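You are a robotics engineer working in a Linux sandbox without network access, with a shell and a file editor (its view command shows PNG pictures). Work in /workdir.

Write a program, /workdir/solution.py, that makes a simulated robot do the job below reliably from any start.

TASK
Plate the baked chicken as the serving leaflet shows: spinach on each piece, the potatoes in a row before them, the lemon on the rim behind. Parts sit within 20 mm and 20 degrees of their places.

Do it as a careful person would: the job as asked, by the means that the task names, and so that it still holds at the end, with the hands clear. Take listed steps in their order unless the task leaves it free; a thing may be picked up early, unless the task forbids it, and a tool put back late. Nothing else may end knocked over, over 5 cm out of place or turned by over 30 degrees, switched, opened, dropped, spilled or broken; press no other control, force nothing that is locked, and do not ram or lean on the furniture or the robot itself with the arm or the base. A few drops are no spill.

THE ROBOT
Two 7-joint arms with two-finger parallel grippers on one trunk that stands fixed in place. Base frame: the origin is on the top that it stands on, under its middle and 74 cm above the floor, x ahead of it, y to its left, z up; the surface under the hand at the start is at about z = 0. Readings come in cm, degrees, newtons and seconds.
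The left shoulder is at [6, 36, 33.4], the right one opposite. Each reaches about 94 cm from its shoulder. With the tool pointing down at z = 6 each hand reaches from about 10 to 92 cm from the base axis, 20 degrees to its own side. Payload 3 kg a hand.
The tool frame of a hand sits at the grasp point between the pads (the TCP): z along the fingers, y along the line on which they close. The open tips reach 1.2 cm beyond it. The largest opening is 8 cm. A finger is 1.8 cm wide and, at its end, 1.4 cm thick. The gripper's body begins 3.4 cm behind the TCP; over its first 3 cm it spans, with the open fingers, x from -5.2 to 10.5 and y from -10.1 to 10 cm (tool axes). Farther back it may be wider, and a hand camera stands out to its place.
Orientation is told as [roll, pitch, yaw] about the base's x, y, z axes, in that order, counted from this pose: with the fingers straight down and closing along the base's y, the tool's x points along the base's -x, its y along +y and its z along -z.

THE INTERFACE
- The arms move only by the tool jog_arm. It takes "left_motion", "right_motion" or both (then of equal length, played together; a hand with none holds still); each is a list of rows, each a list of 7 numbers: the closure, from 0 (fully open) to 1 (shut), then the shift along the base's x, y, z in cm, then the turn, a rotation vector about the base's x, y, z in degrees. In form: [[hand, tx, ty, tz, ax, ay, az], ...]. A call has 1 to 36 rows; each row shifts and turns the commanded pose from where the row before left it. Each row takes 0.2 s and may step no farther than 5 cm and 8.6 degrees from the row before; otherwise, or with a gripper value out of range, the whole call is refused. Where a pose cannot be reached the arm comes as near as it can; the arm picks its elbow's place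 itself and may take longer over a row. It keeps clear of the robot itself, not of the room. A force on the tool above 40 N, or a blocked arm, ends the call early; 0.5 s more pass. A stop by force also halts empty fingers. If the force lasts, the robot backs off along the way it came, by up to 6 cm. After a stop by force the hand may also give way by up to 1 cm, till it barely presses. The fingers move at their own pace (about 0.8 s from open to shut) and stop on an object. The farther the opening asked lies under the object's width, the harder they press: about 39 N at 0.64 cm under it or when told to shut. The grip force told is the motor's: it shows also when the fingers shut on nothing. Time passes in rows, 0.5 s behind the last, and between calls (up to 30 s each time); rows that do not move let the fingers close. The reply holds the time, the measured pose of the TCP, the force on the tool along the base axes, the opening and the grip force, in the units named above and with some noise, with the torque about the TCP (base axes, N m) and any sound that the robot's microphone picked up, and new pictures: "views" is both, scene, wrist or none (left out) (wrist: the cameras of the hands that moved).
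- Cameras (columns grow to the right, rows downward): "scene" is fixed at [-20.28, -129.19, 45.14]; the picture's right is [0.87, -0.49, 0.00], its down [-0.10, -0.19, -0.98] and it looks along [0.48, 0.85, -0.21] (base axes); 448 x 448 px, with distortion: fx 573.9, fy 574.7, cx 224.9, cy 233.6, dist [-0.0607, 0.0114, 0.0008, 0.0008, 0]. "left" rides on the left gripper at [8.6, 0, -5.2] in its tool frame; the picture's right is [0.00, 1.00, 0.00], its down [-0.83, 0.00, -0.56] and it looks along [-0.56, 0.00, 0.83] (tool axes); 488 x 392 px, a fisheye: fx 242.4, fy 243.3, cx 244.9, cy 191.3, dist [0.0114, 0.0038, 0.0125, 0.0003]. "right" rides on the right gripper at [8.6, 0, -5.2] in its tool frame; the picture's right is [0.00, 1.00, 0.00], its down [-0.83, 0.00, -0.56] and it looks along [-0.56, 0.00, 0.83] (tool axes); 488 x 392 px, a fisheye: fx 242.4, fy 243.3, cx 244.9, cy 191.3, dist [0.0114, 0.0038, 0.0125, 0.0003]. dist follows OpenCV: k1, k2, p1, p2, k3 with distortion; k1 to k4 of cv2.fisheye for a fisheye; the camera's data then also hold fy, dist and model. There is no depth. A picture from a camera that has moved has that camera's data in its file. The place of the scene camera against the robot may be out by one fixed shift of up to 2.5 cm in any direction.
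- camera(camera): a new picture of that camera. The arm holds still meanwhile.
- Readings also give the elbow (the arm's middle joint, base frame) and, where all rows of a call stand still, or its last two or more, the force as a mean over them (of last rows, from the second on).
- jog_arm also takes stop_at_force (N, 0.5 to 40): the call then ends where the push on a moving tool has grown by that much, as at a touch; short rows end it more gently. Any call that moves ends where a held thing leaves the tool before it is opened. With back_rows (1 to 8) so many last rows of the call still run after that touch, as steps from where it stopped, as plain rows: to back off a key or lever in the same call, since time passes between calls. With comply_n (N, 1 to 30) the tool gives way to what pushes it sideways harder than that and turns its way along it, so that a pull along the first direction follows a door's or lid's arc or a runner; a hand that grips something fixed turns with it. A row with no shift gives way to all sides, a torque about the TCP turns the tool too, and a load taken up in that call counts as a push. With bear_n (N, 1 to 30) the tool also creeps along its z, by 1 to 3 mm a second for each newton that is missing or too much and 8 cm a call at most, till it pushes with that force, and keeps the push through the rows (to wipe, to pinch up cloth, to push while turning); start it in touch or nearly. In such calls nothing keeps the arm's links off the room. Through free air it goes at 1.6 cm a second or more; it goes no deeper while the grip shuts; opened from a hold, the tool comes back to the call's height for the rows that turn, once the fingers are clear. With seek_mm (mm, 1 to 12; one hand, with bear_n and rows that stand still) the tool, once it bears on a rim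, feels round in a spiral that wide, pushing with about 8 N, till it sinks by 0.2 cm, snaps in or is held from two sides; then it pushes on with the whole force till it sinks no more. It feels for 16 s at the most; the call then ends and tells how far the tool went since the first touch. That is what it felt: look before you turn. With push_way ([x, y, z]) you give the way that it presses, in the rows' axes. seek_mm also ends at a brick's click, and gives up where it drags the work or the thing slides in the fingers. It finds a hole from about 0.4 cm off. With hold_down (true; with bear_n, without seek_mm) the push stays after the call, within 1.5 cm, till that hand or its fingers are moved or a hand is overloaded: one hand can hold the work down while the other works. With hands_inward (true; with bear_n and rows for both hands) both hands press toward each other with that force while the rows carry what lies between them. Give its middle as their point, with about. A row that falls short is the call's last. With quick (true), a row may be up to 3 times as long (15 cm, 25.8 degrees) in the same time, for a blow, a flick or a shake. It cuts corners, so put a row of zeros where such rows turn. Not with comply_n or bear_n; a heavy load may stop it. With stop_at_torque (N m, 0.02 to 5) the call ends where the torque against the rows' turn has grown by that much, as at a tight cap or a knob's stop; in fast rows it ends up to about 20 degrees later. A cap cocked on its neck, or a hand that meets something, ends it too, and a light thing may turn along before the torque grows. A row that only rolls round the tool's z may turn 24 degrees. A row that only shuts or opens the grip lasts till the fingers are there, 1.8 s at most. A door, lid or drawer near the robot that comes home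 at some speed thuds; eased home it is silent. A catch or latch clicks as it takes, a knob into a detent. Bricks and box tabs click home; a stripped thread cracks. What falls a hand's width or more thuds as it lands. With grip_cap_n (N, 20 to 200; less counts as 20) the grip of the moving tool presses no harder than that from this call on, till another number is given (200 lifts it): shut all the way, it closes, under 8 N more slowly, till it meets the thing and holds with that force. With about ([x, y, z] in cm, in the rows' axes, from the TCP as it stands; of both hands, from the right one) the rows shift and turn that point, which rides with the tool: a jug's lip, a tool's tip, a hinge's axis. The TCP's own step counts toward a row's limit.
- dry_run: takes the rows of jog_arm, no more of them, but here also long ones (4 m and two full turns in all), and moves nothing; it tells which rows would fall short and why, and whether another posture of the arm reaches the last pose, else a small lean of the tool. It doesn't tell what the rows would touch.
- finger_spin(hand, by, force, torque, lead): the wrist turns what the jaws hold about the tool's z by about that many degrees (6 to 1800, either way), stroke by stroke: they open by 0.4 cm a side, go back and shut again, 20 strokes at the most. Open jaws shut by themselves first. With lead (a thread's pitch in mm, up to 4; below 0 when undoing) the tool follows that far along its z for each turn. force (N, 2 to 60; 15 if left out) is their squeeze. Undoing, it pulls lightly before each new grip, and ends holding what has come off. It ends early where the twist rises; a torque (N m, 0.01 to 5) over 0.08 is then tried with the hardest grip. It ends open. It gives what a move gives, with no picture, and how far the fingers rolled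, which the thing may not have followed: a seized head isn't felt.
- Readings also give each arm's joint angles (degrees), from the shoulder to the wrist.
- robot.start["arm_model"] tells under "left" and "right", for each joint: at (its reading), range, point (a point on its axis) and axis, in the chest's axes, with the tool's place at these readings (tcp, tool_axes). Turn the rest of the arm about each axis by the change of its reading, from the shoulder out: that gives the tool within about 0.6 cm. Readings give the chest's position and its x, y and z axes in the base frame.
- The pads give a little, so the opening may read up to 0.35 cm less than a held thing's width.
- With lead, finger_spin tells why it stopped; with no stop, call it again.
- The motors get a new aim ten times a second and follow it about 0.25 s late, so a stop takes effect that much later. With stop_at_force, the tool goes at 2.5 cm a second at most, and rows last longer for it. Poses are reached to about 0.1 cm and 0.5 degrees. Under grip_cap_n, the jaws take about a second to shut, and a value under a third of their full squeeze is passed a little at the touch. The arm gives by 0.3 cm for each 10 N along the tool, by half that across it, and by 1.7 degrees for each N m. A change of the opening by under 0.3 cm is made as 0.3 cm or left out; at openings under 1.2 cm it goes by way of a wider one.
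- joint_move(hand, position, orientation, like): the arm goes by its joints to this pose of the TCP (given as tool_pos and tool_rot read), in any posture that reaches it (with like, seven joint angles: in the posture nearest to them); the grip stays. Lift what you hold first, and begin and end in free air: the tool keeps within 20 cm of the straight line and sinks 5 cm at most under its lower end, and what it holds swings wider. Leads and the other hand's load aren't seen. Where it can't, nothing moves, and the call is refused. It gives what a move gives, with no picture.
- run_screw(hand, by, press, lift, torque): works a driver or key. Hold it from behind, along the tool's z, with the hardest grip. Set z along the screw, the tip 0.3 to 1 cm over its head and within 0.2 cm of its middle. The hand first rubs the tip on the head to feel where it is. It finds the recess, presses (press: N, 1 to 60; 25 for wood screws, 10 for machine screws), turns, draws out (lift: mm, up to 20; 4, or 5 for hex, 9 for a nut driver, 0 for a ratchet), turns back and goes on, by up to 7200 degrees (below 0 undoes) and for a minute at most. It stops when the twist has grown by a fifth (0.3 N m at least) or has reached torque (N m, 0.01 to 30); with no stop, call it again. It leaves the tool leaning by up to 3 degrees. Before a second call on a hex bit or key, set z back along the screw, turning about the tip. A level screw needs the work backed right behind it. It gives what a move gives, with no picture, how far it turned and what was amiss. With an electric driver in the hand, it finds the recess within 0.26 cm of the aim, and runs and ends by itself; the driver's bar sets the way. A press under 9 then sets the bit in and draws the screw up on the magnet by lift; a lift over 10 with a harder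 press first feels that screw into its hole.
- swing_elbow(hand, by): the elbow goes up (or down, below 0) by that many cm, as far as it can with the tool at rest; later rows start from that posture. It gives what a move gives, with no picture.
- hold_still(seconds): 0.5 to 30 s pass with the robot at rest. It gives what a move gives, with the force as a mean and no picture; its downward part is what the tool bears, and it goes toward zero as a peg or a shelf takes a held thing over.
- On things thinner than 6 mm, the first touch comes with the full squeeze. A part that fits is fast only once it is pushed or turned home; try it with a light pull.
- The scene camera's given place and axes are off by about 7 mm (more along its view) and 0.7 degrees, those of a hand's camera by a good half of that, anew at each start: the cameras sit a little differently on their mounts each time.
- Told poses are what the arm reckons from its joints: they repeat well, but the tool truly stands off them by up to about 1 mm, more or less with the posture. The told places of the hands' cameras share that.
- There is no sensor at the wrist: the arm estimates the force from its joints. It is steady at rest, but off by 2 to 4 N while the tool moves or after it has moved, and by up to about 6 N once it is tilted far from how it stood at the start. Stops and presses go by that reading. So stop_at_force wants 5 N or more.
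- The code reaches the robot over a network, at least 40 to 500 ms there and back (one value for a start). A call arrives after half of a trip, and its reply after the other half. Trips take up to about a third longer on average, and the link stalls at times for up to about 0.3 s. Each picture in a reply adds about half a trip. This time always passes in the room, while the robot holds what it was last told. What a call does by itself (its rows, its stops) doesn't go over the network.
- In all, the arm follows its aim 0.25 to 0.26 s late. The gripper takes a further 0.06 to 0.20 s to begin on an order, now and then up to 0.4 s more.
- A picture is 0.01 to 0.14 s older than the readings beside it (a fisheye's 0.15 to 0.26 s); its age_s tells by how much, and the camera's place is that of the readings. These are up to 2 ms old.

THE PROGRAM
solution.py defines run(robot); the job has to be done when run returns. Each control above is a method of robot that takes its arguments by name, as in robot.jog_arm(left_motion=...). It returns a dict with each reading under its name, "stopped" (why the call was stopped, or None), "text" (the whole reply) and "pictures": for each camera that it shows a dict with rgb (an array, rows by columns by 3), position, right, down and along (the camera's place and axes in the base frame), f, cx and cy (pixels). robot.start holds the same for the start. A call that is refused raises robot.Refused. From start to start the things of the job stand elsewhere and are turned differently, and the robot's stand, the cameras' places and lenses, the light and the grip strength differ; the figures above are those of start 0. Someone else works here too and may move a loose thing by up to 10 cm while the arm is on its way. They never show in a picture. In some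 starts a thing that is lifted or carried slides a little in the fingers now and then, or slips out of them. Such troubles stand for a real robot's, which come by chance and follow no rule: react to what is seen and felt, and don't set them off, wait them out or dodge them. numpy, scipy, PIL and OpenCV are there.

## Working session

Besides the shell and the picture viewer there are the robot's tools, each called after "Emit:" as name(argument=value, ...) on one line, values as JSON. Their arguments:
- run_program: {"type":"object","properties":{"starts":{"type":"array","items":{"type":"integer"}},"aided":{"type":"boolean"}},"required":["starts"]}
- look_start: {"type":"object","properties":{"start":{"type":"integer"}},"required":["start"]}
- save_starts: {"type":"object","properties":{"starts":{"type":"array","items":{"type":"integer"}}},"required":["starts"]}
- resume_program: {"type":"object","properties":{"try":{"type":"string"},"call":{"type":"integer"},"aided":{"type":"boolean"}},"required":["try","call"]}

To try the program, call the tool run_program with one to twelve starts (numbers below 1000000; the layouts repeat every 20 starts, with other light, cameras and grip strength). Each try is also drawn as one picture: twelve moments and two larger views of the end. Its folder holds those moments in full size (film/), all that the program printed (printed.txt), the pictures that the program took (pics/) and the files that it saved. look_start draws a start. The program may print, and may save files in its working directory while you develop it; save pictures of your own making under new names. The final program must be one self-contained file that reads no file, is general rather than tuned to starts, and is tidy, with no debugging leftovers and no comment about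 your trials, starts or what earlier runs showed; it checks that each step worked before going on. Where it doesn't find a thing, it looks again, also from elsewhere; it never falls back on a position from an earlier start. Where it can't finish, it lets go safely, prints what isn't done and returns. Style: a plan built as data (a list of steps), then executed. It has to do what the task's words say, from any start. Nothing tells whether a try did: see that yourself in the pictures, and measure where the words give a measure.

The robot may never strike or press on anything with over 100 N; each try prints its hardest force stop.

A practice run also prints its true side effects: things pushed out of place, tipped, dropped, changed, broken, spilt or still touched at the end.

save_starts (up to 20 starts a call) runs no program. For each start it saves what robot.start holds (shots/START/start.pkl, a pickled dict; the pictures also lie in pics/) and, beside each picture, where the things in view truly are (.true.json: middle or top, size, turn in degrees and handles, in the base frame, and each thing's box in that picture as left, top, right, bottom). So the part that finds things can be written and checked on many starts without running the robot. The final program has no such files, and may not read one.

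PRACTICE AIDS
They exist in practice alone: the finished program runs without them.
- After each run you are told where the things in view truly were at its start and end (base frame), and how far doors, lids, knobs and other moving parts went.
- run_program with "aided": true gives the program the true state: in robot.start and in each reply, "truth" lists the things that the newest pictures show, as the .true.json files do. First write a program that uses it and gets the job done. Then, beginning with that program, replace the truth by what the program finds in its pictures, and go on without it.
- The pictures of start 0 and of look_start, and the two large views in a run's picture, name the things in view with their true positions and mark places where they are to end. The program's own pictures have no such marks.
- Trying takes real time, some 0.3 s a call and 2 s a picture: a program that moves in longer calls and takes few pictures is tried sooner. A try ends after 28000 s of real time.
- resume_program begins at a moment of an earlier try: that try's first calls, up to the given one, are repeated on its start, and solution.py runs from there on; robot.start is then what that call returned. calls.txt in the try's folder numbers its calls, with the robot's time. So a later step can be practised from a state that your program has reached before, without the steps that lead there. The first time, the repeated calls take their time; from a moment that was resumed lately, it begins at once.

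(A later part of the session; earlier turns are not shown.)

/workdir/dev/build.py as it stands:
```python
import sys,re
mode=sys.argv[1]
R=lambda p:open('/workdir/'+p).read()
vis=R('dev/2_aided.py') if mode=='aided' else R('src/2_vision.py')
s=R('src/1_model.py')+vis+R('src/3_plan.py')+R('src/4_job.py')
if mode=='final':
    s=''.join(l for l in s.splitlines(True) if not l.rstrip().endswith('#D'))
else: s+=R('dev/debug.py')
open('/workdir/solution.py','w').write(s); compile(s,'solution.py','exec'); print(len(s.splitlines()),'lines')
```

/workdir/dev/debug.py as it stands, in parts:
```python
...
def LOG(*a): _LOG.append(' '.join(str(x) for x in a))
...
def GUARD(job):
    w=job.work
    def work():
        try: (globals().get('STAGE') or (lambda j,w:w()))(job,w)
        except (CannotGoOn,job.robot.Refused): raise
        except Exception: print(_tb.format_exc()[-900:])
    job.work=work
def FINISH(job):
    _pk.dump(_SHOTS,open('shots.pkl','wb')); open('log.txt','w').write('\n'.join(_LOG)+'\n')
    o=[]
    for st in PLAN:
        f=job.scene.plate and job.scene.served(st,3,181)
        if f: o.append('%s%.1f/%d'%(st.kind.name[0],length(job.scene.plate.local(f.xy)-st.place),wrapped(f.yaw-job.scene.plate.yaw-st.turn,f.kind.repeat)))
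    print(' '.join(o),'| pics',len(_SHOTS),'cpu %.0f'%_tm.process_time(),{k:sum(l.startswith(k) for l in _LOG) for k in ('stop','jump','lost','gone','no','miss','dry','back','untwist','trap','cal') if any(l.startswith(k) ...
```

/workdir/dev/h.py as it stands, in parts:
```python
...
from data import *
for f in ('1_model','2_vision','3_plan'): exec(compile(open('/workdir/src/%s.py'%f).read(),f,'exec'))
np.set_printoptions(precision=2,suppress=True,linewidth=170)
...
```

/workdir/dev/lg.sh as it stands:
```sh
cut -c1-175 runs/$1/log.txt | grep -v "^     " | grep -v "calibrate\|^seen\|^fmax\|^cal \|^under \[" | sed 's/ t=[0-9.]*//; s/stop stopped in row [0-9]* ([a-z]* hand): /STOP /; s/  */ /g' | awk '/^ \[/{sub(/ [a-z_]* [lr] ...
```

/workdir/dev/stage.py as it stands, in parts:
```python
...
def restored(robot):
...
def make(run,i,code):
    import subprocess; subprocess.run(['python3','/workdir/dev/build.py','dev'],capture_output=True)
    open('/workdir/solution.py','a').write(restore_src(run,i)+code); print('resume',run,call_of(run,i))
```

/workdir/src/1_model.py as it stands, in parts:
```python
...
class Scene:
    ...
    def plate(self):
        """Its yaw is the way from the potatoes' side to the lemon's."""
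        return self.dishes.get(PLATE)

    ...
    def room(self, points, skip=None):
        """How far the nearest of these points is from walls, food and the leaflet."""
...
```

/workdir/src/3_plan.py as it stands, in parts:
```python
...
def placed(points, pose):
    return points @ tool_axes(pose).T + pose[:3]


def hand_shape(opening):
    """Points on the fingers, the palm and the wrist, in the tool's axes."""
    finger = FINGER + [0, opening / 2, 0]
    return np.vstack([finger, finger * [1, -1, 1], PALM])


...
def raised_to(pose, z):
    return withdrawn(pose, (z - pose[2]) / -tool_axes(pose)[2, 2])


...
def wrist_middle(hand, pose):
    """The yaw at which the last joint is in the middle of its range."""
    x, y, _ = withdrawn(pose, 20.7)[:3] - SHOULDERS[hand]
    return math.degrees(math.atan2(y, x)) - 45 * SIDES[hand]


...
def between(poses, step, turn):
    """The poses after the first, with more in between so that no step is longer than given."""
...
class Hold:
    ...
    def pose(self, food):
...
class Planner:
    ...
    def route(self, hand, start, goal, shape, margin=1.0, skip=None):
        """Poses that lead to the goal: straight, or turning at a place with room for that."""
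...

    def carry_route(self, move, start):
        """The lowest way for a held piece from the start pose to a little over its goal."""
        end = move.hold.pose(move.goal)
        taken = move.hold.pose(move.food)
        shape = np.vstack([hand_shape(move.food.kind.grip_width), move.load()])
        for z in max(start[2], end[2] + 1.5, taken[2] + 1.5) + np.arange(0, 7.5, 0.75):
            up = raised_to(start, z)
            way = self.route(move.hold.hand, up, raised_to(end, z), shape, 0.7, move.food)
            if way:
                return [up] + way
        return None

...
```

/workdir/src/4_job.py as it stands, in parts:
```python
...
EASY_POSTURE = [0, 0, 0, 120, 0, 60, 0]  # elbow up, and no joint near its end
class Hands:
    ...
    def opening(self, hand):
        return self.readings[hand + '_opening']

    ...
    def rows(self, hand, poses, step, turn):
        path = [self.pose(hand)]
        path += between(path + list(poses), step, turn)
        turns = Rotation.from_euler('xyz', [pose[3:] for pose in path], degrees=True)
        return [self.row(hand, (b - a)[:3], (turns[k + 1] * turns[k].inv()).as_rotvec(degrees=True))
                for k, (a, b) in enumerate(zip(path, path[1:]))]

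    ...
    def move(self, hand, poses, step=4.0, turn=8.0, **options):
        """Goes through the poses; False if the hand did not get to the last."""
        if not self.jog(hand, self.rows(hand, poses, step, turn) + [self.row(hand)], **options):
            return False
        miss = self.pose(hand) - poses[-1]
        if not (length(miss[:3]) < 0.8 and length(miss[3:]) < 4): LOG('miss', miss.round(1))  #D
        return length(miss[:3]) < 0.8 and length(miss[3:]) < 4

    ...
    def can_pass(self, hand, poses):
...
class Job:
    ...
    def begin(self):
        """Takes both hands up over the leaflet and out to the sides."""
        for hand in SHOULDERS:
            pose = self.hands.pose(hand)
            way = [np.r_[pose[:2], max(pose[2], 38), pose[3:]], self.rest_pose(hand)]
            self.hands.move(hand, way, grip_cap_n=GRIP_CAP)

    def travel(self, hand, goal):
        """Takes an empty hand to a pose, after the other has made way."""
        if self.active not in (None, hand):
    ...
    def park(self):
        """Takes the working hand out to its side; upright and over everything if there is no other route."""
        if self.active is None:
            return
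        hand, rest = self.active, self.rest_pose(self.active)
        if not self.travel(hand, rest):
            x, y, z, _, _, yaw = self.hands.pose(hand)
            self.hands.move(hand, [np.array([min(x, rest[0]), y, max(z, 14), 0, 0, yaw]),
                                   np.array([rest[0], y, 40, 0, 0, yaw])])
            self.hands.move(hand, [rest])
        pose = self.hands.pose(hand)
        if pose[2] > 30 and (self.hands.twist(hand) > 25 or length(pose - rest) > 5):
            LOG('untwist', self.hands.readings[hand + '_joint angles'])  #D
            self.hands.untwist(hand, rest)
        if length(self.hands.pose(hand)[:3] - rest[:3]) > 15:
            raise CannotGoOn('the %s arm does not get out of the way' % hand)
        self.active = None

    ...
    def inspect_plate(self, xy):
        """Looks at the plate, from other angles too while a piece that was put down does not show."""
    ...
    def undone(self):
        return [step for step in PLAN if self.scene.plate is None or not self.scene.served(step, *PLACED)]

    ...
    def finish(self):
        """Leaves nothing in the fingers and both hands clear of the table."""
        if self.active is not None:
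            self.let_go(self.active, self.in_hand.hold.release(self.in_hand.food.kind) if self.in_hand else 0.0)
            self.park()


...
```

Emit:
resume_program(try="057_start104", call=225)

```text
start 104: the program crashed; ended at 378 s after 2 calls; force stops 0; side effects: none; picture: runs/059_start104/film.png
truly, at the start (base frame, cm): flowered serving plate middle [31.5, -2.3, 1.1], turned -91.0 degrees; baked chicken piece middle [27.0, 30.5, 1.7], turned -7.0 degrees; creamed spinach clump middle [42.1, 30.8, 1.3], turned -41.0 degrees; baked chicken piece middle [27.0, 22.1, 1.7], turned 7.0 degrees; creamed spinach clump middle [42.1, 19.8, 1.3], turned 7.0 degrees; roast potato middle [22.7, -28.6, 1.7], turned -79.0 degrees; roast potato middle [28.3, -34.9, 1.7], turned -28.0 degrees; roast potato middle [30.1, -27.2, 1.7], turned 12.0 degrees; lemon wedge middle [37.3, -23.1, 1.3], turned 9.0 degrees; serving leaflet middle [57.8, -3.0, 13.3], turned -90.0 degrees; small foil-lined pan middle [32.0, 26.3, 1.8], turned -90.0 degrees; steel tray middle [31.2, -30.0, 0.6], turned -68.0 degrees
truly, at the end (base frame, cm): flowered serving plate middle [31.5, -2.3, 1.1], turned -91.0 degrees; baked chicken piece middle [34.1, -5.7, 2.0], turned 3.0 degrees; creamed spinach clump middle [33.7, -5.9, 4.1], turned -42.0 degrees; baked chicken piece middle [34.7, 1.1, 2.1], turned -1.0 degrees; creamed spinach clump middle [34.6, 1.0, 4.2], turned 5.0 degrees; roast potato middle [26.5, -2.1, 1.9], turned 69.0 degrees; roast potato middle [28.0, 1.4, 1.9], turned 177.0 degrees; roast potato middle [27.6, -6.1, 1.9], turned -5.0 degrees; lemon wedge middle [37.3, -23.1, 1.3], turned 9.0 degrees; steel tray middle [31.2, -30.0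, 0.6], turned -68.0 degrees; serving leaflet middle [57.8, -3.0, 13.3], turned -90.0 degrees
[ 23.8  -5.7   9.5   0.4  35.8 239.4]
Traceback (most recent call last):
  File "solution.py", line 1634, in run
    print(job.hands.pose('right').round(1)); job.park(); print(job.hands.pose('right').round(1), job.hands.readings['right_joint angles'])
                                             ~~~~~~~~^^
  File "solution.py", line 1217, in park
    raise CannotGoOn('the %s arm does not get out of the way' % hand)
<run_path>.CannotGoOn: the right arm does not get out of the way
```

```bash
cd /workdir && python3 - <<'E'
import sys; sys.path.insert(0,'/workdir/dev')
from stage import make,call_of
make('057_start104',43,'''
def run(robot):
    job=restored(robot); H=job.hands; H.asked['right']=3.9; h='right'
    p=H.pose(h); print(p.round(1),H.readings['right_joint angles'],H.readings['right_elbow'])
    for name,d in (('upright',[0,0,4,0,-36,0]),('up',[0,0,20,0,0,0]),('unturn',[0,0,0,0,0,-120]),('unturn+up',[0,0,8,0,0,-120]),('fwd',[8,5,8,0,0,0]),('back in',[1,2,-2,0,0,0])):
        print(name,robot.dry_run(right_motion=H.rows(h,[p+d],100,30))['text'][:330])
    ok=H.move(h,[p+[0,0,4.5,0,-36,0],np.r_[36,p[1],40,0,0,p[5]]]); print(ok,H.pose(h).round(1),H.readings['right_joint angles']); print(H.readings['text'][:500])
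    try:
        H.readings=robot.joint_move(hand=h,position=[30,-15,35],orientation=[0,0,0],like=EASY_POSTURE); print(H.pose(h).round(1),H.readings['right_joint angles'],H.readings['text'][:300])
    except robot.Refused as e: print(e)
''')
E
```

```text
resume 057_start104 220
```

Emit:
resume_program(try="057_start104", call=225)

```text
start 104: the program ran to its end; ended at 379 s after 8 calls; force stops 0; side effects: none; picture: runs/060_start104/film.png
truly, at the start (base frame, cm): flowered serving plate middle [31.5, -2.3, 1.1], turned -91.0 degrees; baked chicken piece middle [27.0, 30.5, 1.7], turned -7.0 degrees; creamed spinach clump middle [42.1, 30.8, 1.3], turned -41.0 degrees; baked chicken piece middle [27.0, 22.1, 1.7], turned 7.0 degrees; creamed spinach clump middle [42.1, 19.8, 1.3], turned 7.0 degrees; roast potato middle [22.7, -28.6, 1.7], turned -79.0 degrees; roast potato middle [28.3, -34.9, 1.7], turned -28.0 degrees; roast potato middle [30.1, -27.2, 1.7], turned 12.0 degrees; lemon wedge middle [37.3, -23.1, 1.3], turned 9.0 degrees; serving leaflet middle [57.8, -3.0, 13.3], turned -90.0 degrees; small foil-lined pan middle [32.0, 26.3, 1.8], turned -90.0 degrees; steel tray middle [31.2, -30.0, 0.6], turned -68.0 degrees
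truly, at the end (base frame, cm): flowered serving plate middle [31.5, -2.3, 1.1], turned -91.0 degrees; baked chicken piece middle [34.1, -5.7, 2.0], turned 3.0 degrees; creamed spinach clump middle [33.7, -5.9, 4.1], turned -42.0 degrees; baked chicken piece middle [34.7, 1.1, 2.1], turned -1.0 degrees; creamed spinach clump middle [34.6, 1.0, 4.2], turned 5.0 degrees; roast potato middle [26.5, -2.1, 1.9], turned 69.0 degrees; roast potato middle [28.0, 1.4, 1.9], turned 177.0 degrees; roast potato middle [27.6, -6.1, 1.9], turned -5.0 degrees; lemon wedge middle [37.3, -23.1, 1.3], turned 9.0 degrees; steel tray middle [31.2, -30.0, 0.6], turned -68.0 degrees; serving leaflet middle [57.8, -3.0, 13.3], turned -90.0 degrees
[ 23.8  -5.7   9.5   0.4  35.8 239.4] [-28.6, 12.8, 78.7, 159.3, -163.6, 18.0, -30.8] [17.39, -33.01, 63.89]
upright right hand would fall short: row 2 (row 2: the arm can't take that pose from this posture; short by 1.9 cm and 17.0 degrees; another posture of the arm reaches the last pose)
up right hand would fall short: row 1 (row 1: the arm would meet the robot's body; short by 6.6 cm and 0.0 degrees; another posture of the arm reaches the last pose)
unturn every row is in reach
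unturn+up right hand would fall short: row 1 (row 1: the arm would meet the robot's body; short by 0.2 cm and 4.0 degrees; another posture of the arm reaches the last pose)
fwd every row is in reach
back in every row is in reach
False [ 2.380e+01 -5.800e+00  1.160e+01  1.000e-01  1.950e+01  2.393e+02] [-1.2, 3.1, 44.1, 157.6, -113.5, -3.6, -82.6]
time: 375.0
left_tool_pos: [35.99, 49.96, 49.99]
left_tool_rot: [-0.2, 0.3, -0.1]
left_contact_force: [-0.2, 0.8, 0.5]
left_moment: [0.06, 0.01, -0.27]
left_opening: 8.0
left_grip_force: 0.0
left_joint angles: [-2.6, -42.1, -14.7, 130.5, -9.7, 90.9, -13.9]
left_elbow: [-9.31, 37.4, 62.2]
right_tool_pos: [23.79, -5.77, 11.56]
right_tool_rot: [0.1, 19.5, -120.7]
right_contact_force: [-0.6, 1.1, -0.8]
right_moment: [-0.19, -0.02, 0.05]
right_opening: 3.88
right_grip_force: 0.1
right_joint angles: [
[ 30.  -15.   35.   -0.2   0.1   0. ] [40.2, -43.2, 0.9, 154.6, 0.6, 68.7, 40.6] time: 378.7
left_tool_pos: [35.99, 49.95, 49.99]
left_tool_rot: [-0.1, 0.3, -0.1]
left_contact_force: [-0.2, 0.9, 0.6]
left_moment: [0.05, -0.02, -0.29]
left_opening: 8.0
left_grip_force: 0.1
left_joint angles: [-2.6, -42.1, -14.7, 130.5, -9.7, 90.9, -13.9]
left_elbow: [-9.31, 37.4, 62.2]
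right_tool
```

```bash
cd /workdir && python3 - <<'E'
def sub(p,a,b):
    s=open(p).read(); assert s.count(a)==1,(p,a,s.count(a)); open(p,'w').write(s.replace(a,b))
M,V,P,J=('src/%s.py'%n for n in ('1_model','2_vision','3_plan','4_job'))
sub(P,"""    def carry_route(self, move, start):
""","""    def escapes(self, hand, start, goal, shape):
        \"\"\"Ways to a goal from a pose where no route begins: first the wrist turns back, or goes up and aside.\"\"\"
        aside = [start + [x, y, 8, 0, 0, 0] for x, y in itertools.product((0, -8, 8), repeat=2)]
        for first in (np.r_[start[:5], wrist_middle(hand, start)], *aside):
            way = self.route(hand, first, goal, shape)
            if way and all(self.scene.room(placed(shape, pose)) > 0.3 for pose in between([start, first], 1.5, 12)):
                yield [first] + way

    def carry_route(self, move, start):
""")
sub(J,"""        \"\"\"Takes the working hand out to its side; upright and over everything if there is no other route.\"\"\"
""","""        \"\"\"Takes the working hand out to its side.\"\"\"
""")
sub(J,"""            x, y, z, _, _, yaw = self.hands.pose(hand)
            self.hands.move(hand, [np.array([min(x, rest[0]), y, max(z, 14), 0, 0, yaw]),
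                                   np.array([rest[0], y, 40, 0, 0, yaw])])
            self.hands.move(hand, [rest])
""","""            pose = self.hands.pose(hand)
            escapes = self.planner.escapes(hand, pose, rest, hand_shape(self.hands.opening(hand)))
            way = next((way for way in escapes if self.hands.can_pass(hand, way)), None)
            LOG('escape', way and way[0].round())  #D
            self.hands.move(hand, way or [raised_to(pose, max(pose[2], 14)), rest])
""")
sub('dev/debug.py',"'trap',","'trap','escape',")
E
python3 - <<'E'
import sys; sys.path.insert(0,'/workdir/dev')
from stage import make,call_of
make('057_start104',43,'''
def run(robot):
    job=restored(robot); job.begin=job.survey=lambda:None; GUARD(job); job.hands.asked['right']=3.9
    print(job.hands.pose('right').round(1)); job.park(); print(job.hands.pose('right').round(1), job.hands.readings['right_joint angles'])
    job.inspect_plate(job.scene.plate.xy)
    job.work(); job.finish(); print([s.name for s in job.undone()]); FINISH(job)
''')
E
```

```text
resume 057_start104 220
```

Emit:
resume_program(try="057_start104", call=225)

```text
start 104: the program ran to its end; ended at 494 s after 59 calls; force stops 0; side effects: none; picture: runs/061_start104/film.png
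truly, at the start (base frame, cm): flowered serving plate middle [31.5, -2.3, 1.1], turned -91.0 degrees; baked chicken piece middle [27.0, 30.5, 1.7], turned -7.0 degrees; creamed spinach clump middle [42.1, 30.8, 1.3], turned -41.0 degrees; baked chicken piece middle [27.0, 22.1, 1.7], turned 7.0 degrees; creamed spinach clump middle [42.1, 19.8, 1.3], turned 7.0 degrees; roast potato middle [22.7, -28.6, 1.7], turned -79.0 degrees; roast potato middle [28.3, -34.9, 1.7], turned -28.0 degrees; roast potato middle [30.1, -27.2, 1.7], turned 12.0 degrees; lemon wedge middle [37.3, -23.1, 1.3], turned 9.0 degrees; serving leaflet middle [57.8, -3.0, 13.3], turned -90.0 degrees; small foil-lined pan middle [32.0, 26.3, 1.8], turned -90.0 degrees; steel tray middle [31.2, -30.0, 0.6], turned -68.0 degrees
truly, at the end (base frame, cm): flowered serving plate middle [31.5, -2.3, 1.1], turned -91.0 degrees; baked chicken piece middle [34.1, -5.7, 2.0], turned 3.0 degrees; creamed spinach clump middle [33.7, -5.9, 4.1], turned -42.0 degrees; baked chicken piece middle [34.7, 1.1, 2.1], turned -1.0 degrees; creamed spinach clump middle [34.6, 1.0, 4.2], turned 5.0 degrees; roast potato middle [26.2, -2.3, 1.9], turned 88.0 degrees; roast potato middle [28.0, 1.4, 1.9], turned 177.0 degrees; roast potato middle [27.6, -6.1, 1.9], turned -5.0 degrees; lemon wedge middle [41.8, -2.7, 2.9], turned -91.0 degrees
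[ 23.8  -5.7   9.5   0.4  35.8 239.4]
[ 36.  -50.   50.   -0.1   0.3   0. ] [-25.1, -40.2, 0.2, 130.8, -0.1, 89.6, -24.9]
[]
c0.4/6 c0.8/0 s0.6/0 s0.6/0 p0.5/1 p0.2/0 p0.1/0 l0.5/1 | pics 10 cpu 8 {'stop': 1, 'no': 1, 'untwist': 1, 'escape': 1}
```

```bash
cd /workdir && python3 dev/build.py final && awk 'length>120{print FNR": "length}' solution.py; python3 dev/lint.py; python3 dev/build.py dev
```

```text
1570 lines
undefined []
unused ['__init__', '_', 'run']
blank runs []
def spacing []
trailing []
1626 lines
```

Emit:
run_program(starts=[104,114,115,116,117,118,119,120,121,122,124,126])

```text
start 104: the program ran to its end; ended at 424 s after 255 calls; force stops 0; side effects: none; picture: runs/062_start104/film.png
truly, at the start (base frame, cm): flowered serving plate middle [31.5, -2.3, 1.1], turned -91.0 degrees; baked chicken piece middle [27.0, 30.5, 1.7], turned -7.0 degrees; creamed spinach clump middle [42.1, 30.8, 1.3], turned -41.0 degrees; baked chicken piece middle [27.0, 22.1, 1.7], turned 7.0 degrees; creamed spinach clump middle [42.1, 19.8, 1.3], turned 7.0 degrees; roast potato middle [22.7, -28.6, 1.7], turned -79.0 degrees; roast potato middle [28.3, -34.9, 1.7], turned -28.0 degrees; roast potato middle [30.1, -27.2, 1.7], turned 12.0 degrees; lemon wedge middle [37.3, -23.1, 1.3], turned 9.0 degrees; serving leaflet middle [57.8, -3.0, 13.3], turned -90.0 degrees; small foil-lined pan middle [32.0, 26.3, 1.8], turned -90.0 degrees; steel tray middle [31.2, -30.0, 0.6], turned -68.0 degrees
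truly, at the end (base frame, cm): flowered serving plate middle [31.5, -2.3, 1.1], turned -91.0 degrees; baked chicken piece middle [34.0, -5.8, 2.0], turned 3.0 degrees; creamed spinach clump middle [33.7, -5.9, 4.1], turned -41.0 degrees; baked chicken piece middle [34.5, 1.1, 2.0], turned -1.0 degrees; creamed spinach clump middle [34.4, 1.3, 4.2], turned 6.0 degrees; roast potato middle [26.5, -2.3, 1.9], turned -1.0 degrees; roast potato middle [27.6, 1.6, 1.9], turned 170.0 degrees; roast potato middle [27.6, -6.2, 1.9], turned -5.0 degrees; lemon wedge middle [41.7, -2.8, 2.9], turned -91.0 degrees
The dish is plated.
c0.4/6 c0.7/1 s0.6/0 s0.8/0 p0.1/-5 p0.1/0 p0.3/5 l0.5/0 | pics 50 cpu 33 {'stop': 2, 'cal': 2}

start 114: the program ran to its end; ended at 391 s after 238 calls; force stops 0; side effects: none; picture: runs/062_start114/film.png
truly, at the start (base frame, cm): flowered serving plate middle [29.4, -5.9, 1.1], turned -94.0 degrees; baked chicken piece middle [27.3, 25.7, 1.7], turned -7.0 degrees; creamed spinach clump middle [41.4, 23.7, 1.3], turned 59.0 degrees; baked chicken piece middle [27.3, 17.3, 1.7], turned 7.0 degrees; creamed spinach clump middle [43.2, 17.0, 1.3], turned -14.0 degrees; roast potato middle [25.3, -29.5, 1.7], turned -90.0 degrees; roast potato middle [27.0, -35.1, 1.7], turned -6.0 degrees; roast potato middle [32.3, -30.0, 1.7], turned -10.0 degrees; lemon wedge middle [38.7, -33.1, 1.3], turned -144.0 degrees; serving leaflet middle [57.3, -7.0, 13.3], turned -90.0 degrees; steel tray middle [32.3, -33.0, 0.6], turned -90.0 degrees; small foil-lined pan middle [32.3, 21.5, 1.8], turned -90.0 degrees
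truly, at the end (base frame, cm): flowered serving plate middle [29.4, -5.9, 1.1], turned -94.0 degrees; baked chicken piece middle [31.7, -9.6, 2.0], turned -1.0 degrees; creamed spinach clump middle [31.9, -9.6, 4.2], turned 55.0 degrees; baked chicken piece middle [32.6, -2.8, 2.0], turned -7.0 degrees; creamed spinach clump middle [32.3, -3.0, 4.2], turned -19.0 degrees; roast potato middle [26.0, -2.0, 1.9], turned 85.0 degrees; roast potato middle [25.4, -9.2, 1.9], turned -2.0 degrees; roast potato middle [24.4, -5.4, 1.9], turned 86.0 degrees; lemon wedge middle [39.6, -6.7, 2.9], turned -95.0 degrees
The dish is plated.
c0.5/6 c0.5/-3 s0.6/0 s0.1/0 p0.4/-10 p0.4/5 p0.3/5 l0.5/0 | pics 47 cpu 27 {'stop': 1, 'cal': 2}

start 115: the program ran to its end; ended at 434 s after 270 calls; force stops 0; side effects: none; picture: runs/062_start115/film.png
truly, at the start (base frame, cm): flowered serving plate middle [30.5, -3.0, 1.1], turned -83.0 degrees; creamed spinach clump middle [39.5, 33.4, 1.3], turned 63.0 degrees; creamed spinach clump middle [38.4, 18.9, 1.3], turned -109.0 degrees; roast potato middle [23.2, -29.2, 1.7], turned -79.0 degrees; roast potato middle [28.1, -37.2, 1.7], turned -76.0 degrees; roast potato middle [30.2, -28.4, 1.7], turned 1.0 degrees; lemon wedge middle [39.0, -26.5, 1.3], turned 97.0 degrees; serving leaflet middle [57.6, -1.7, 13.3], turned -90.0 degrees; steel tray middle [30.7, -31.3, 0.6], turned -79.0 degrees; small foil-lined pan middle [32.3, 26.5, 1.8], turned -90.0 degrees
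truly, at the end (base frame, cm): flowered serving plate middle [30.5, -3.0, 1.1], turned -83.0 degrees; baked chicken piece middle [33.2, 0.8, 2.1], turned 8.0 degrees; creamed spinach clump middle [33.4, -6.0, 4.2], turned 69.0 degrees; baked chicken piece middle [33.5, -6.1, 2.0], turned 4.0 degrees; creamed spinach clump middle [32.6, 0.8, 4.2], turned -96.0 degrees; roast potato middle [26.6, 0.2, 1.9], turned 97.0 degrees; roast potato middle [25.7, -3.7, 1.9], turned 98.0 degrees; roast potato middle [27.4, -7.1, 1.9], turned -173.0 degrees; lemon wedge middle [40.8, -1.8, 2.9], turned -83.0 degrees
The dish is plated.
c0.4/-3 c0.8/0 s0.4/0 s0.6/0 p0.7/-10 p0.5/0 p0.5/0 l0.3/0 | pics 53 cpu 30 {'stop': 2, 'gone': 1, 'untwist': 1, 'cal': 2}

start 116: the program ran to its end; ended at 449 s after 280 calls; force stops 0; side effects: none; picture: runs/062_start116/film.png
truly, at the start (base frame, cm): flowered serving plate middle [35.1, -8.5, 1.1], turned -89.0 degrees; baked chicken piece middle [32.3, 25.7, 1.7], turned -7.0 degrees; creamed spinach clump middle [40.4, 27.3, 1.3], turned 87.0 degrees; baked chicken piece middle [32.3, 17.3, 1.7], turned 7.0 degrees; creamed spinach clump middle [44.9, 18.1, 1.3], turned -87.0 degrees; roast potato middle [29.9, -31.8, 1.7], turned -87.0 degrees; roast potato middle [32.8, -38.7, 1.7], turned -47.0 degrees; roast potato middle [37.0, -32.0, 1.7], turned -7.0 degrees; lemon wedge middle [46.3, -35.7, 1.3], turned -57.0 degrees; serving leaflet middle [62.3, -7.0, 13.3], turned -90.0 degrees; small foil-lined pan middle [37.3, 21.5, 1.8], turned -90.0 degrees; steel tray middle [37.1, -35.0, 0.6], turned -87.0 degrees
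truly, at the end (base frame, cm): flowered serving plate middle [35.1, -8.5, 1.1], turned -89.0 degrees; baked chicken piece middle [37.8, -11.9, 2.0], turned 3.0 degrees; creamed spinach clump middle [37.2, -11.6, 4.1], turned 89.0 degrees; baked chicken piece middle [37.9, -5.0, 2.0], turned 1.0 degrees; creamed spinach clump middle [37.6, -5.1, 4.2], turned -85.0 degrees; roast potato middle [31.4, -4.9, 1.9], turned 93.0 degrees; roast potato middle [31.2, -12.4, 1.9], turned -86.0 degrees; roast potato middle [30.2, -8.6, 1.9], turned 86.0 degrees; lemon wedge middle [45.3, -8.2, 2.9], turned -90.0 degrees
The dish is plated.
c0.5/3 c0.5/0 s0.4/0 s0.4/0 p0.5/0 p0.1/0 p0.5/0 l0.4/-1 | pics 54 cpu 31 {'cal': 2}

start 117: the program ran to its end; ended at 488 s after 261 calls; force stops 0; side effects: none; picture: runs/062_start117/film.png
truly, at the start (base frame, cm): flowered serving plate middle [28.0, -1.3, 1.1], turned -98.0 degrees; baked chicken piece middle [27.3, 30.7, 1.7], turned -7.0 degrees; creamed spinach clump middle [35.9, 28.4, 1.3], turned 156.0 degrees; baked chicken piece middle [27.3, 22.3, 1.7], turned 7.0 degrees; creamed spinach clump middle [38.5, 22.5, 1.3], turned -20.0 degrees; roast potato middle [25.6, -26.6, 1.7], turned -93.0 degrees; roast potato middle [27.7, -33.7, 1.7], turned -53.0 degrees; roast potato middle [32.5, -27.5, 1.7], turned -13.0 degrees; lemon wedge middle [39.3, -28.1, 1.3], turned -147.0 degrees; serving leaflet middle [57.3, -2.0, 13.3], turned -90.0 degrees; steel tray middle [32.4, -30.5, 0.6], turned -93.0 degrees; small foil-lined pan middle [32.3, 26.5, 1.8], turned -90.0 degrees
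truly, at the end (base frame, cm): flowered serving plate middle [28.0, -1.3, 1.1], turned -98.0 degrees; baked chicken piece middle [30.2, -5.0, 2.0], turned -6.0 degrees; creamed spinach clump middle [29.7, -5.2, 4.1], turned 148.0 degrees; baked chicken piece middle [31.2, 1.7, 2.0], turned -7.0 degrees; creamed spinach clump middle [31.0, 1.8, 4.2], turned -27.0 degrees; roast potato middle [24.9, 3.0, 1.9], turned -97.0 degrees; roast potato middle [23.9, -4.3, 1.9], turned 79.0 degrees; roast potato middle [23.2, -0.5, 1.9], turned -2.0 degrees; lemon wedge middle [38.2, -3.0, 2.9], turned -99.0 degrees
The dish is plated.
c0.5/3 c0.4/3 s0.7/0 s0.5/0 p0.1/-5 p0.4/-5 p0.3/10 l0.5/0 | pics 51 cpu 29 {'stop': 1, 'untwist': 1, 'cal': 2}

start 118: the program ran to its end; ended at 368 s after 238 calls; force stops 0; side effects: none; picture: runs/062_start118/film.png
truly, at the start (base frame, cm): flowered serving plate middle [36.5, 2.6, 1.1], turned -86.0 degrees; baked chicken piece middle [32.3, 35.7, 1.7], turned -7.0 degrees; creamed spinach clump middle [41.2, 32.9, 1.3], turned 1.0 degrees; baked chicken piece middle [32.3, 27.3, 1.7], turned 7.0 degrees; creamed spinach clump middle [42.0, 24.0, 1.3], turned 113.0 degrees; roast potato middle [28.9, -22.8, 1.7], turned -86.0 degrees; roast potato middle [31.9, -29.7, 1.7], turned -46.0 degrees; roast potato middle [35.9, -22.9, 1.7], turned -6.0 degrees; lemon wedge middle [43.6, -23.3, 1.3], turned -138.0 degrees; serving leaflet middle [63.4, 3.2, 13.3], turned -90.0 degrees; steel tray middle [36.1, -25.8, 0.6], turned -86.0 degrees; small foil-lined pan middle [37.3, 31.5, 1.8], turned -90.0 degrees
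truly, at the end (base frame, cm): flowered serving plate middle [36.5, 2.6, 1.1], turned -86.0 degrees; baked chicken piece middle [39.3, -0.6, 2.0], turned 6.0 degrees; creamed spinach clump middle [39.0, -0.6, 4.1], turned 5.0 degrees; baked chicken piece middle [39.1, 6.1, 2.0], turned 4.0 degrees; creamed spinach clump middle [39.0, 6.2, 4.2], turned 115.0 degrees; roast potato middle [32.6, 6.3, 1.9], turned -82.0 degrees; roast potato middle [32.9, -1.7, 1.9], turned -81.0 degrees; roast potato middle [31.2, 2.3, 1.9], turned 3.0 degrees; lemon wedge middle [46.7, 3.4, 2.9], turned -86.0 degrees
The dish is plated.
c0.3/3 c0.5/0 s0.5/0 s0.6/0 p0.3/-5 p0.0/5 p0.2/6 l0.5/0 | pics 47 cpu 28 {'stop': 1, 'untwist': 1, 'cal': 2}

start 119: the program ran to its end; ended at 540 s after 314 calls; force stops 2, the hardest at 40 N; side effects: none; picture: runs/062_start119/film.png
truly, at the start (base frame, cm): flowered serving plate middle [35.5, -6.8, 1.1], turned -99.0 degrees; baked chicken piece middle [30.2, 28.9, 1.7], turned 174.0 degrees; creamed spinach clump middle [45.6, 27.3, 1.3], turned -81.0 degrees; baked chicken piece middle [32.3, 17.3, 1.7], turned 7.0 degrees; creamed spinach clump middle [47.7, 14.0, 1.3], turned 149.0 degrees; roast potato middle [31.1, -27.7, 1.7], turned -96.0 degrees; roast potato middle [32.8, -36.5, 1.7], turned -50.0 degrees; roast potato middle [37.3, -30.0, 1.7], turned -10.0 degrees; lemon wedge middle [44.8, -28.0, 1.3], turned 45.0 degrees; steel tray middle [37.3, -33.0, 0.6], turned -90.0 degrees; serving leaflet middle [62.3, -7.0, 13.3], turned -90.0 degrees; small foil-lined pan middle [37.3, 21.5, 1.8], turned -90.0 degrees
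truly, at the end (base frame, cm): flowered serving plate middle [35.5, -6.8, 1.1], turned -99.0 degrees; baked chicken piece middle [38.7, -3.8, 2.0], turned -11.0 degrees; creamed spinach clump middle [37.8, -10.6, 4.2], turned -91.0 degrees; baked chicken piece middle [37.6, -10.6, 2.0], turned -9.0 degrees; creamed spinach clump middle [38.4, -3.9, 4.2], turned 141.0 degrees; roast potato middle [32.4, -2.7, 1.9], turned -14.0 degrees; roast potato middle [31.1, -10.0, 1.9], turned -14.0 degrees; roast potato middle [30.4, -5.8, 1.9], turned -23.0 degrees; lemon wedge middle [45.5, -8.6, 2.9], turned -100.0 degrees
The dish is plated.
c0.6/0 c0.4/-3 s0.5/0 s0.3/0 p0.5/-10 p0.0/-10 p0.1/-15 l0.7/0 | pics 61 cpu 47 {'stop': 5, 'untwist': 1, 'cal': 2}

start 120: the program ran to its end; ended at 455 s after 298 calls; force stops 0; side effects: none; picture: runs/062_start120/film.png
truly, at the start (base frame, cm): flowered serving plate middle [36.0, 2.1, 1.1], turned -96.0 degrees; baked chicken piece middle [32.3, 35.7, 1.7], turned -7.0 degrees; creamed spinach clump middle [44.6, 33.6, 1.3], turned 95.0 degrees; baked chicken piece middle [32.3, 27.3, 1.7], turned 7.0 degrees; creamed spinach clump middle [47.8, 24.5, 1.3], turned -159.0 degrees; roast potato middle [29.3, -20.7, 1.7], turned -87.0 degrees; roast potato middle [32.2, -27.5, 1.7], turned -47.0 degrees; roast potato middle [35.4, -19.9, 1.7], turned -41.0 degrees; lemon wedge middle [40.2, -30.4, 1.3], turned -169.0 degrees; small foil-lined pan middle [37.3, 31.5, 1.8], turned -90.0 degrees; serving leaflet middle [62.9, 3.4, 13.3], turned -91.0 degrees; steel tray middle [36.4, -23.8, 0.6], turned -87.0 degrees
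truly, at the end (base frame, cm): flowered serving plate middle [36.0, 2.1, 1.1], turned -96.0 degrees; baked chicken piece middle [38.3, -1.4, 2.0], turned 0.0 degrees; creamed spinach clump middle [38.5, -1.5, 4.1], turned 90.0 degrees; baked chicken piece middle [39.0, 5.4, 2.0], turned -5.0 degrees; creamed spinach clump middle [38.8, 5.4, 4.2], turned -162.0 degrees; roast potato middle [31.8, -1.4, 1.9], turned -91.0 degrees; roast potato middle [32.5, 6.3, 1.9], turned -87.0 degrees; roast potato middle [30.8, 2.6, 1.9], turned -1.0 degrees; lemon wedge middle [46.3, 1.3, 2.9], turned -95.0 degrees
The dish is plated.
c0.5/6 c0.5/0 s0.5/0 s0.6/0 p0.1/10 p0.1/10 p0.1/0 l0.4/0 | pics 59 cpu 38 {'stop': 2, 'gone': 1, 'untwist': 1, 'cal': 2}

start 121: the program ran to its end; ended at 487 s after 293 calls; force stops 0; side effects: none; picture: runs/062_start121/film.png
truly, at the start (base frame, cm): flowered serving plate middle [36.2, -7.7, 1.1], turned -83.0 degrees; baked chicken piece middle [32.3, 25.7, 1.7], turned -7.0 degrees; creamed spinach clump middle [47.3, 29.4, 1.3], turned -31.0 degrees; baked chicken piece middle [32.9, 15.0, 1.7], turned 178.0 degrees; creamed spinach clump middle [46.0, 19.9, 1.3], turned -62.0 degrees; roast potato middle [30.3, -29.5, 1.7], turned -90.0 degrees; roast potato middle [32.8, -36.5, 1.7], turned -50.0 degrees; roast potato middle [37.3, -30.0, 1.7], turned -10.0 degrees; lemon wedge middle [44.9, -27.8, 1.3], turned -49.0 degrees; serving leaflet middle [62.3, -7.0, 13.3], turned -90.0 degrees; steel tray middle [37.3, -33.0, 0.6], turned -90.0 degrees; small foil-lined pan middle [37.3, 21.5, 1.8], turned -90.0 degrees
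truly, at the end (base frame, cm): flowered serving plate middle [36.2, -7.7, 1.1], turned -83.0 degrees; baked chicken piece middle [39.1, -10.8, 2.0], turned 11.0 degrees; creamed spinach clump middle [38.3, -3.7, 4.2], turned -26.0 degrees; baked chicken piece middle [38.6, -4.0, 2.0], turned 7.0 degrees; creamed spinach clump middle [38.9, -11.0, 4.1], turned -56.0 degrees; roast potato middle [32.1, -4.4, 1.9], turned 97.0 degrees; roast potato middle [32.7, -11.9, 1.9], turned -83.0 degrees; roast potato middle [30.9, -8.1, 1.9], turned -4.0 degrees; lemon wedge middle [46.3, -6.5, 2.9], turned -85.0 degrees
The dish is plated.
c0.5/6 c0.5/3 s0.5/0 s0.8/0 p0.4/-5 p0.1/0 p0.1/-10 l0.5/0 | pics 56 cpu 43 {'miss': 1, 'untwist': 2, 'cal': 2}

start 122: the program ran to its end; ended at 477 s after 258 calls; force stops 0; side effects: none; picture: runs/062_start122/film.png
truly, at the start (base frame, cm): flowered serving plate middle [30.5, 1.8, 1.1], turned -89.0 degrees; baked chicken piece middle [27.3, 35.7, 1.7], turned -7.0 degrees; creamed spinach clump middle [36.6, 39.3, 1.3], turned -50.0 degrees; baked chicken piece middle [27.3, 27.3, 1.7], turned 7.0 degrees; creamed spinach clump middle [40.0, 24.3, 1.3], turned 106.0 degrees; roast potato middle [24.4, -21.7, 1.7], turned -84.0 degrees; roast potato middle [26.3, -30.1, 1.7], turned -144.0 degrees; roast potato middle [31.0, -20.6, 1.7], turned 169.0 degrees; lemon wedge middle [40.7, -20.1, 1.3], turned 112.0 degrees; serving leaflet middle [57.3, 3.0, 13.3], turned -90.0 degrees; steel tray middle [31.7, -24.4, 0.6], turned -84.0 degrees; small foil-lined pan middle [32.3, 31.5, 1.8], turned -90.0 degrees
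truly, at the end (base frame, cm): flowered serving plate middle [30.5, 1.8, 1.1], turned -89.0 degrees; baked chicken piece middle [33.1, -1.5, 2.0], turned 7.0 degrees; creamed spinach clump middle [33.1, -1.6, 4.1], turned -47.0 degrees; baked chicken piece middle [33.1, 5.3, 2.0], turned 1.0 degrees; creamed spinach clump middle [33.1, 5.4, 4.2], turned 107.0 degrees; roast potato middle [26.9, -1.8, 1.9], turned 91.0 degrees; roast potato middle [26.8, 5.3, 1.9], turned 92.0 degrees; roast potato middle [25.6, 1.7, 1.9], turned 180.0 degrees; lemon wedge middle [40.8, 2.0, 2.9], turned -89.0 degrees
The dish is plated.
c0.3/6 c0.5/0 s0.4/0 s0.6/0 p0.5/0 p0.6/0 p0.4/5 l0.4/0 | pics 50 cpu 29 {'stop': 1, 'untwist': 1, 'cal': 2}

start 124: the program ran to its end; ended at 518 s after 290 calls; force stops 0; side effects: none; picture: runs/062_start124/film.png
truly, at the start (base frame, cm): flowered serving plate middle [31.5, -2.3, 1.1], turned -91.0 degrees; baked chicken piece middle [27.0, 30.5, 1.7], turned -7.0 degrees; creamed spinach clump middle [42.1, 30.8, 1.3], turned -41.0 degrees; baked chicken piece middle [27.0, 22.1, 1.7], turned 7.0 degrees; creamed spinach clump middle [42.1, 19.8, 1.3], turned 7.0 degrees; roast potato middle [22.8, -28.6, 1.7], turned -79.0 degrees; roast potato middle [28.4, -34.9, 1.7], turned -28.0 degrees; roast potato middle [30.1, -27.2, 1.7], turned 12.0 degrees; lemon wedge middle [37.3, -23.1, 1.3], turned 9.0 degrees; serving leaflet middle [57.8, -3.0, 13.3], turned -90.0 degrees; steel tray middle [31.3, -29.9, 0.6], turned -68.0 degrees; small foil-lined pan middle [32.0, 26.4, 1.8], turned -90.0 degrees
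truly, at the end (base frame, cm): flowered serving plate middle [31.5, -2.3, 1.1], turned -91.0 degrees; baked chicken piece middle [34.8, -5.9, 2.1], turned -1.0 degrees; creamed spinach clump middle [34.4, -6.2, 4.2], turned -44.0 degrees; baked chicken piece middle [34.2, 1.0, 2.0], turned -2.0 degrees; creamed spinach clump middle [34.0, 0.9, 4.1], turned 8.0 degrees; roast potato middle [26.5, -2.1, 1.9], turned 0.0 degrees; roast potato middle [27.9, 1.2, 1.9], turned 180.0 degrees; roast potato middle [27.6, -6.0, 1.9], turned -9.0 degrees; lemon wedge middle [41.6, -2.3, 2.9], turned -91.0 degrees
The dish is plated.
c1.0/0 c0.3/0 s0.9/0 s0.3/0 p0.5/10 p0.1/-15 p0.1/0 l0.7/0 | pics 56 cpu 40 {'stop': 2, 'gone': 1, 'untwist': 2, 'trap': 3, 'cal': 2}

start 126: the program ran to its end; ended at 477 s after 292 calls; force stops 0; side effects: none; picture: runs/062_start126/film.png
truly, at the start (base frame, cm): flowered serving plate middle [30.4, -1.9, 1.1], turned -94.0 degrees; baked chicken piece middle [27.3, 30.7, 1.7], turned -7.0 degrees; creamed spinach clump middle [38.4, 27.7, 1.3], turned -139.0 degrees; baked chicken piece middle [27.3, 22.3, 1.7], turned 7.0 degrees; creamed spinach clump middle [38.3, 19.7, 1.3], turned -41.0 degrees; roast potato middle [26.5, -23.2, 1.7], turned -177.0 degrees; roast potato middle [28.1, -31.3, 1.7], turned -48.0 degrees; roast potato middle [33.3, -22.8, 1.7], turned 118.0 degrees; lemon wedge middle [40.9, -31.5, 1.3], turned 39.0 degrees; serving leaflet middle [58.3, -3.4, 13.3], turned -90.0 degrees; small foil-lined pan middle [32.3, 26.5, 1.8], turned -90.0 degrees; steel tray middle [32.5, -27.7, 0.6], turned -88.0 degrees
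truly, at the end (base frame, cm): flowered serving plate middle [30.4, -1.9, 1.1], turned -94.0 degrees; baked chicken piece middle [33.0, -5.6, 2.0], turned -3.0 degrees; creamed spinach clump middle [32.8, -5.6, 4.2], turned -140.0 degrees; baked chicken piece middle [33.9, 1.2, 2.1], turned -4.0 degrees; creamed spinach clump middle [33.8, 1.3, 4.2], turned -44.0 degrees; roast potato middle [27.3, 1.9, 1.9], turned -87.0 degrees; roast potato middle [26.2, -5.0, 1.9], turned -13.0 degrees; roast potato middle [25.3, -1.5, 1.9], turned 94.0 degrees; lemon wedge middle [40.7, -2.4, 2.9], turned -95.0 degrees
The dish is plated.
c0.6/3 c0.9/0 s0.5/0 s0.8/0 p0.7/5 p0.6/-5 p0.2/0 l0.5/0 | pics 57 cpu 35 {'stop': 6, 'lost': 1, 'gone': 1, 'untwist': 1, 'cal': 2}
```

```bash
cd /workdir && grep -B4 -A3 "^miss" runs/062_start121/log.txt | cut -c1-170; bash dev/lg.sh 062_start119 | tail -n 16 | cut -c1-200; python3 dev/build.py final && python3 dev/lint.py && grep -c "LOG\|#D\|pickle\|open(" solution.py; cp solution.py dev/final_v2.py
```

```text
left chicken left press slide [32.9 15.1  4.2  0.   0.   0. ] [32.9 17.1  4.2  0.   0.   0. ] 0.0
  [19 close_look l t=121.8] [24, -3, 14, 167, 3, 17, 35]
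seen [0.1 0. ] -3
press z -0.61 [0.0, 0.1, 0.7]
miss [ 0.  -0.  -2.   0.1  0.2 -0.1]
  [20 perform l t=137.5] [15, -5, 11, 145, 11, 58, 19]
     s 47.2,29.3/0 p 30.1,-29.5/0 p 32.7,-36.6/40 p 37.2,-30.1/-5 l 44.8,-28.0/-48 c 39.1,-10.8/12 c 35.3,23.2/-9 s 46.0,19.9/0 
  [21 serve l t=141.2] [11, 1, 7, 147, 8, 51, 12]
STOP the force on the tool changed by as much [31.1 28.8 4.3 0.1 10.2 -7. ]
STOP the force on the tool passed its limit a [31.1 28.8 4.4 0. 10.2 -7. ] | press z 0.12 [0.8, -0.1, 1.4]
STOP the force on the tool passed its limit a [31.1 28.8 4.3 0. 10.2 -7. ] [20] [21] [22] [23]
left chicken left press slide [31.2 28.8 4.2 0. 10. -4. ] [32.5 26.1 4.2 0. 10. -4. ] 0.0 [24]
STOP the force on the tool changed by as much [31. 28.8 4.3 0.1 9.8 -7. ] | press z 0.04 [-1.3, 1.0, 6.7] [25] [26]
left chicken left pinch [31.9 26.4 2.9 0. 10. -1. ] [ 38.7 -3.9 3.1 0. 10. -189. ] 6.0 [27] | pinch 4.18 4.37/8.1 [28] | put 4.35/8.4 [29] [30]
right spinach left pinch [45.4 27. 2. 0. 0. 45. ] [ 37.3 -11. 5.2 0. 0. 36. ] 5.0 [31] | pinch 3.12 3.32/8.0 [32] | put 3.32/8.2 [33] [34]
left spinach left press slide [47.8 13.8 3.3 0. 0. 0. ] [46.3 16.4 3.3 0. 0. -0. ] 0.0 [35] | press z -0.05 [0.7, -0.9, 3.1] [36] [37]
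left spinach left pinch [46.4 16.3 2. 0. 0. 30. ] [38.7 -4. 5.2 0. 0. 21. ] 5.0 [38] | pinch 3.12 3.32/8.4 [39] | put 3.35/8.1 [40] [41]
left potato right pinch [ 30.9 -27.8 2.7 0. 20. 90. ] [ 32.1 -2.4 3.2 0. 20. 171. ] 4.6 [42] | pinch 2.73 2.92/9.0 [43] | put 2.92/8.7 [44] [45]
right potato right pinch [ 32.6 -36.6 2.7 0. 10. -50. ] [ 30.9 -10.2 2.9 0. 10. -9. ] 4.6 [46] | pinch 2.73 2.94/7.6 [47] | put 2.94/7.3 [48] [49]
middle potato right pinch [ 37.1 -30.1 2.7 0. 0. 90. ] [30.2 -6.1 2.9 0. 0. 81. ] 4.6 [50] | pinch 2.73 2.94/10.0 [51] | put 2.94/9.7 [52] [53]
lemon right cage slide [ 44.5 -27.9 2.8 0. 0. 45. ] [ 44.2 -29.8 2.8 0. 0. 5. ] 3.8 [54] [55] [56]
lemon right pinch [ 44.4 -30. 1.6 -0. 0. 191. ] [45.5 -8.6 3.2 -6.4 0. 81. ] 3.8 [57]
STOP the force on the tool changed by as muc [ 4.440e+01 -3.000e+01 1.600e+00 0.000e+00 -1.000e-01 1.942e+02] | pinch 2.06 2.21/9.2 [58] | put 2.21/8.5 [59] [60]
untwist [36.8, -56.5, -35.5, 128.4, -29.4, 100.8, 9.1]
1570 lines
undefined []
unused ['run', '_', '__init__']
blank runs []
def spacing []
trailing []
0
```

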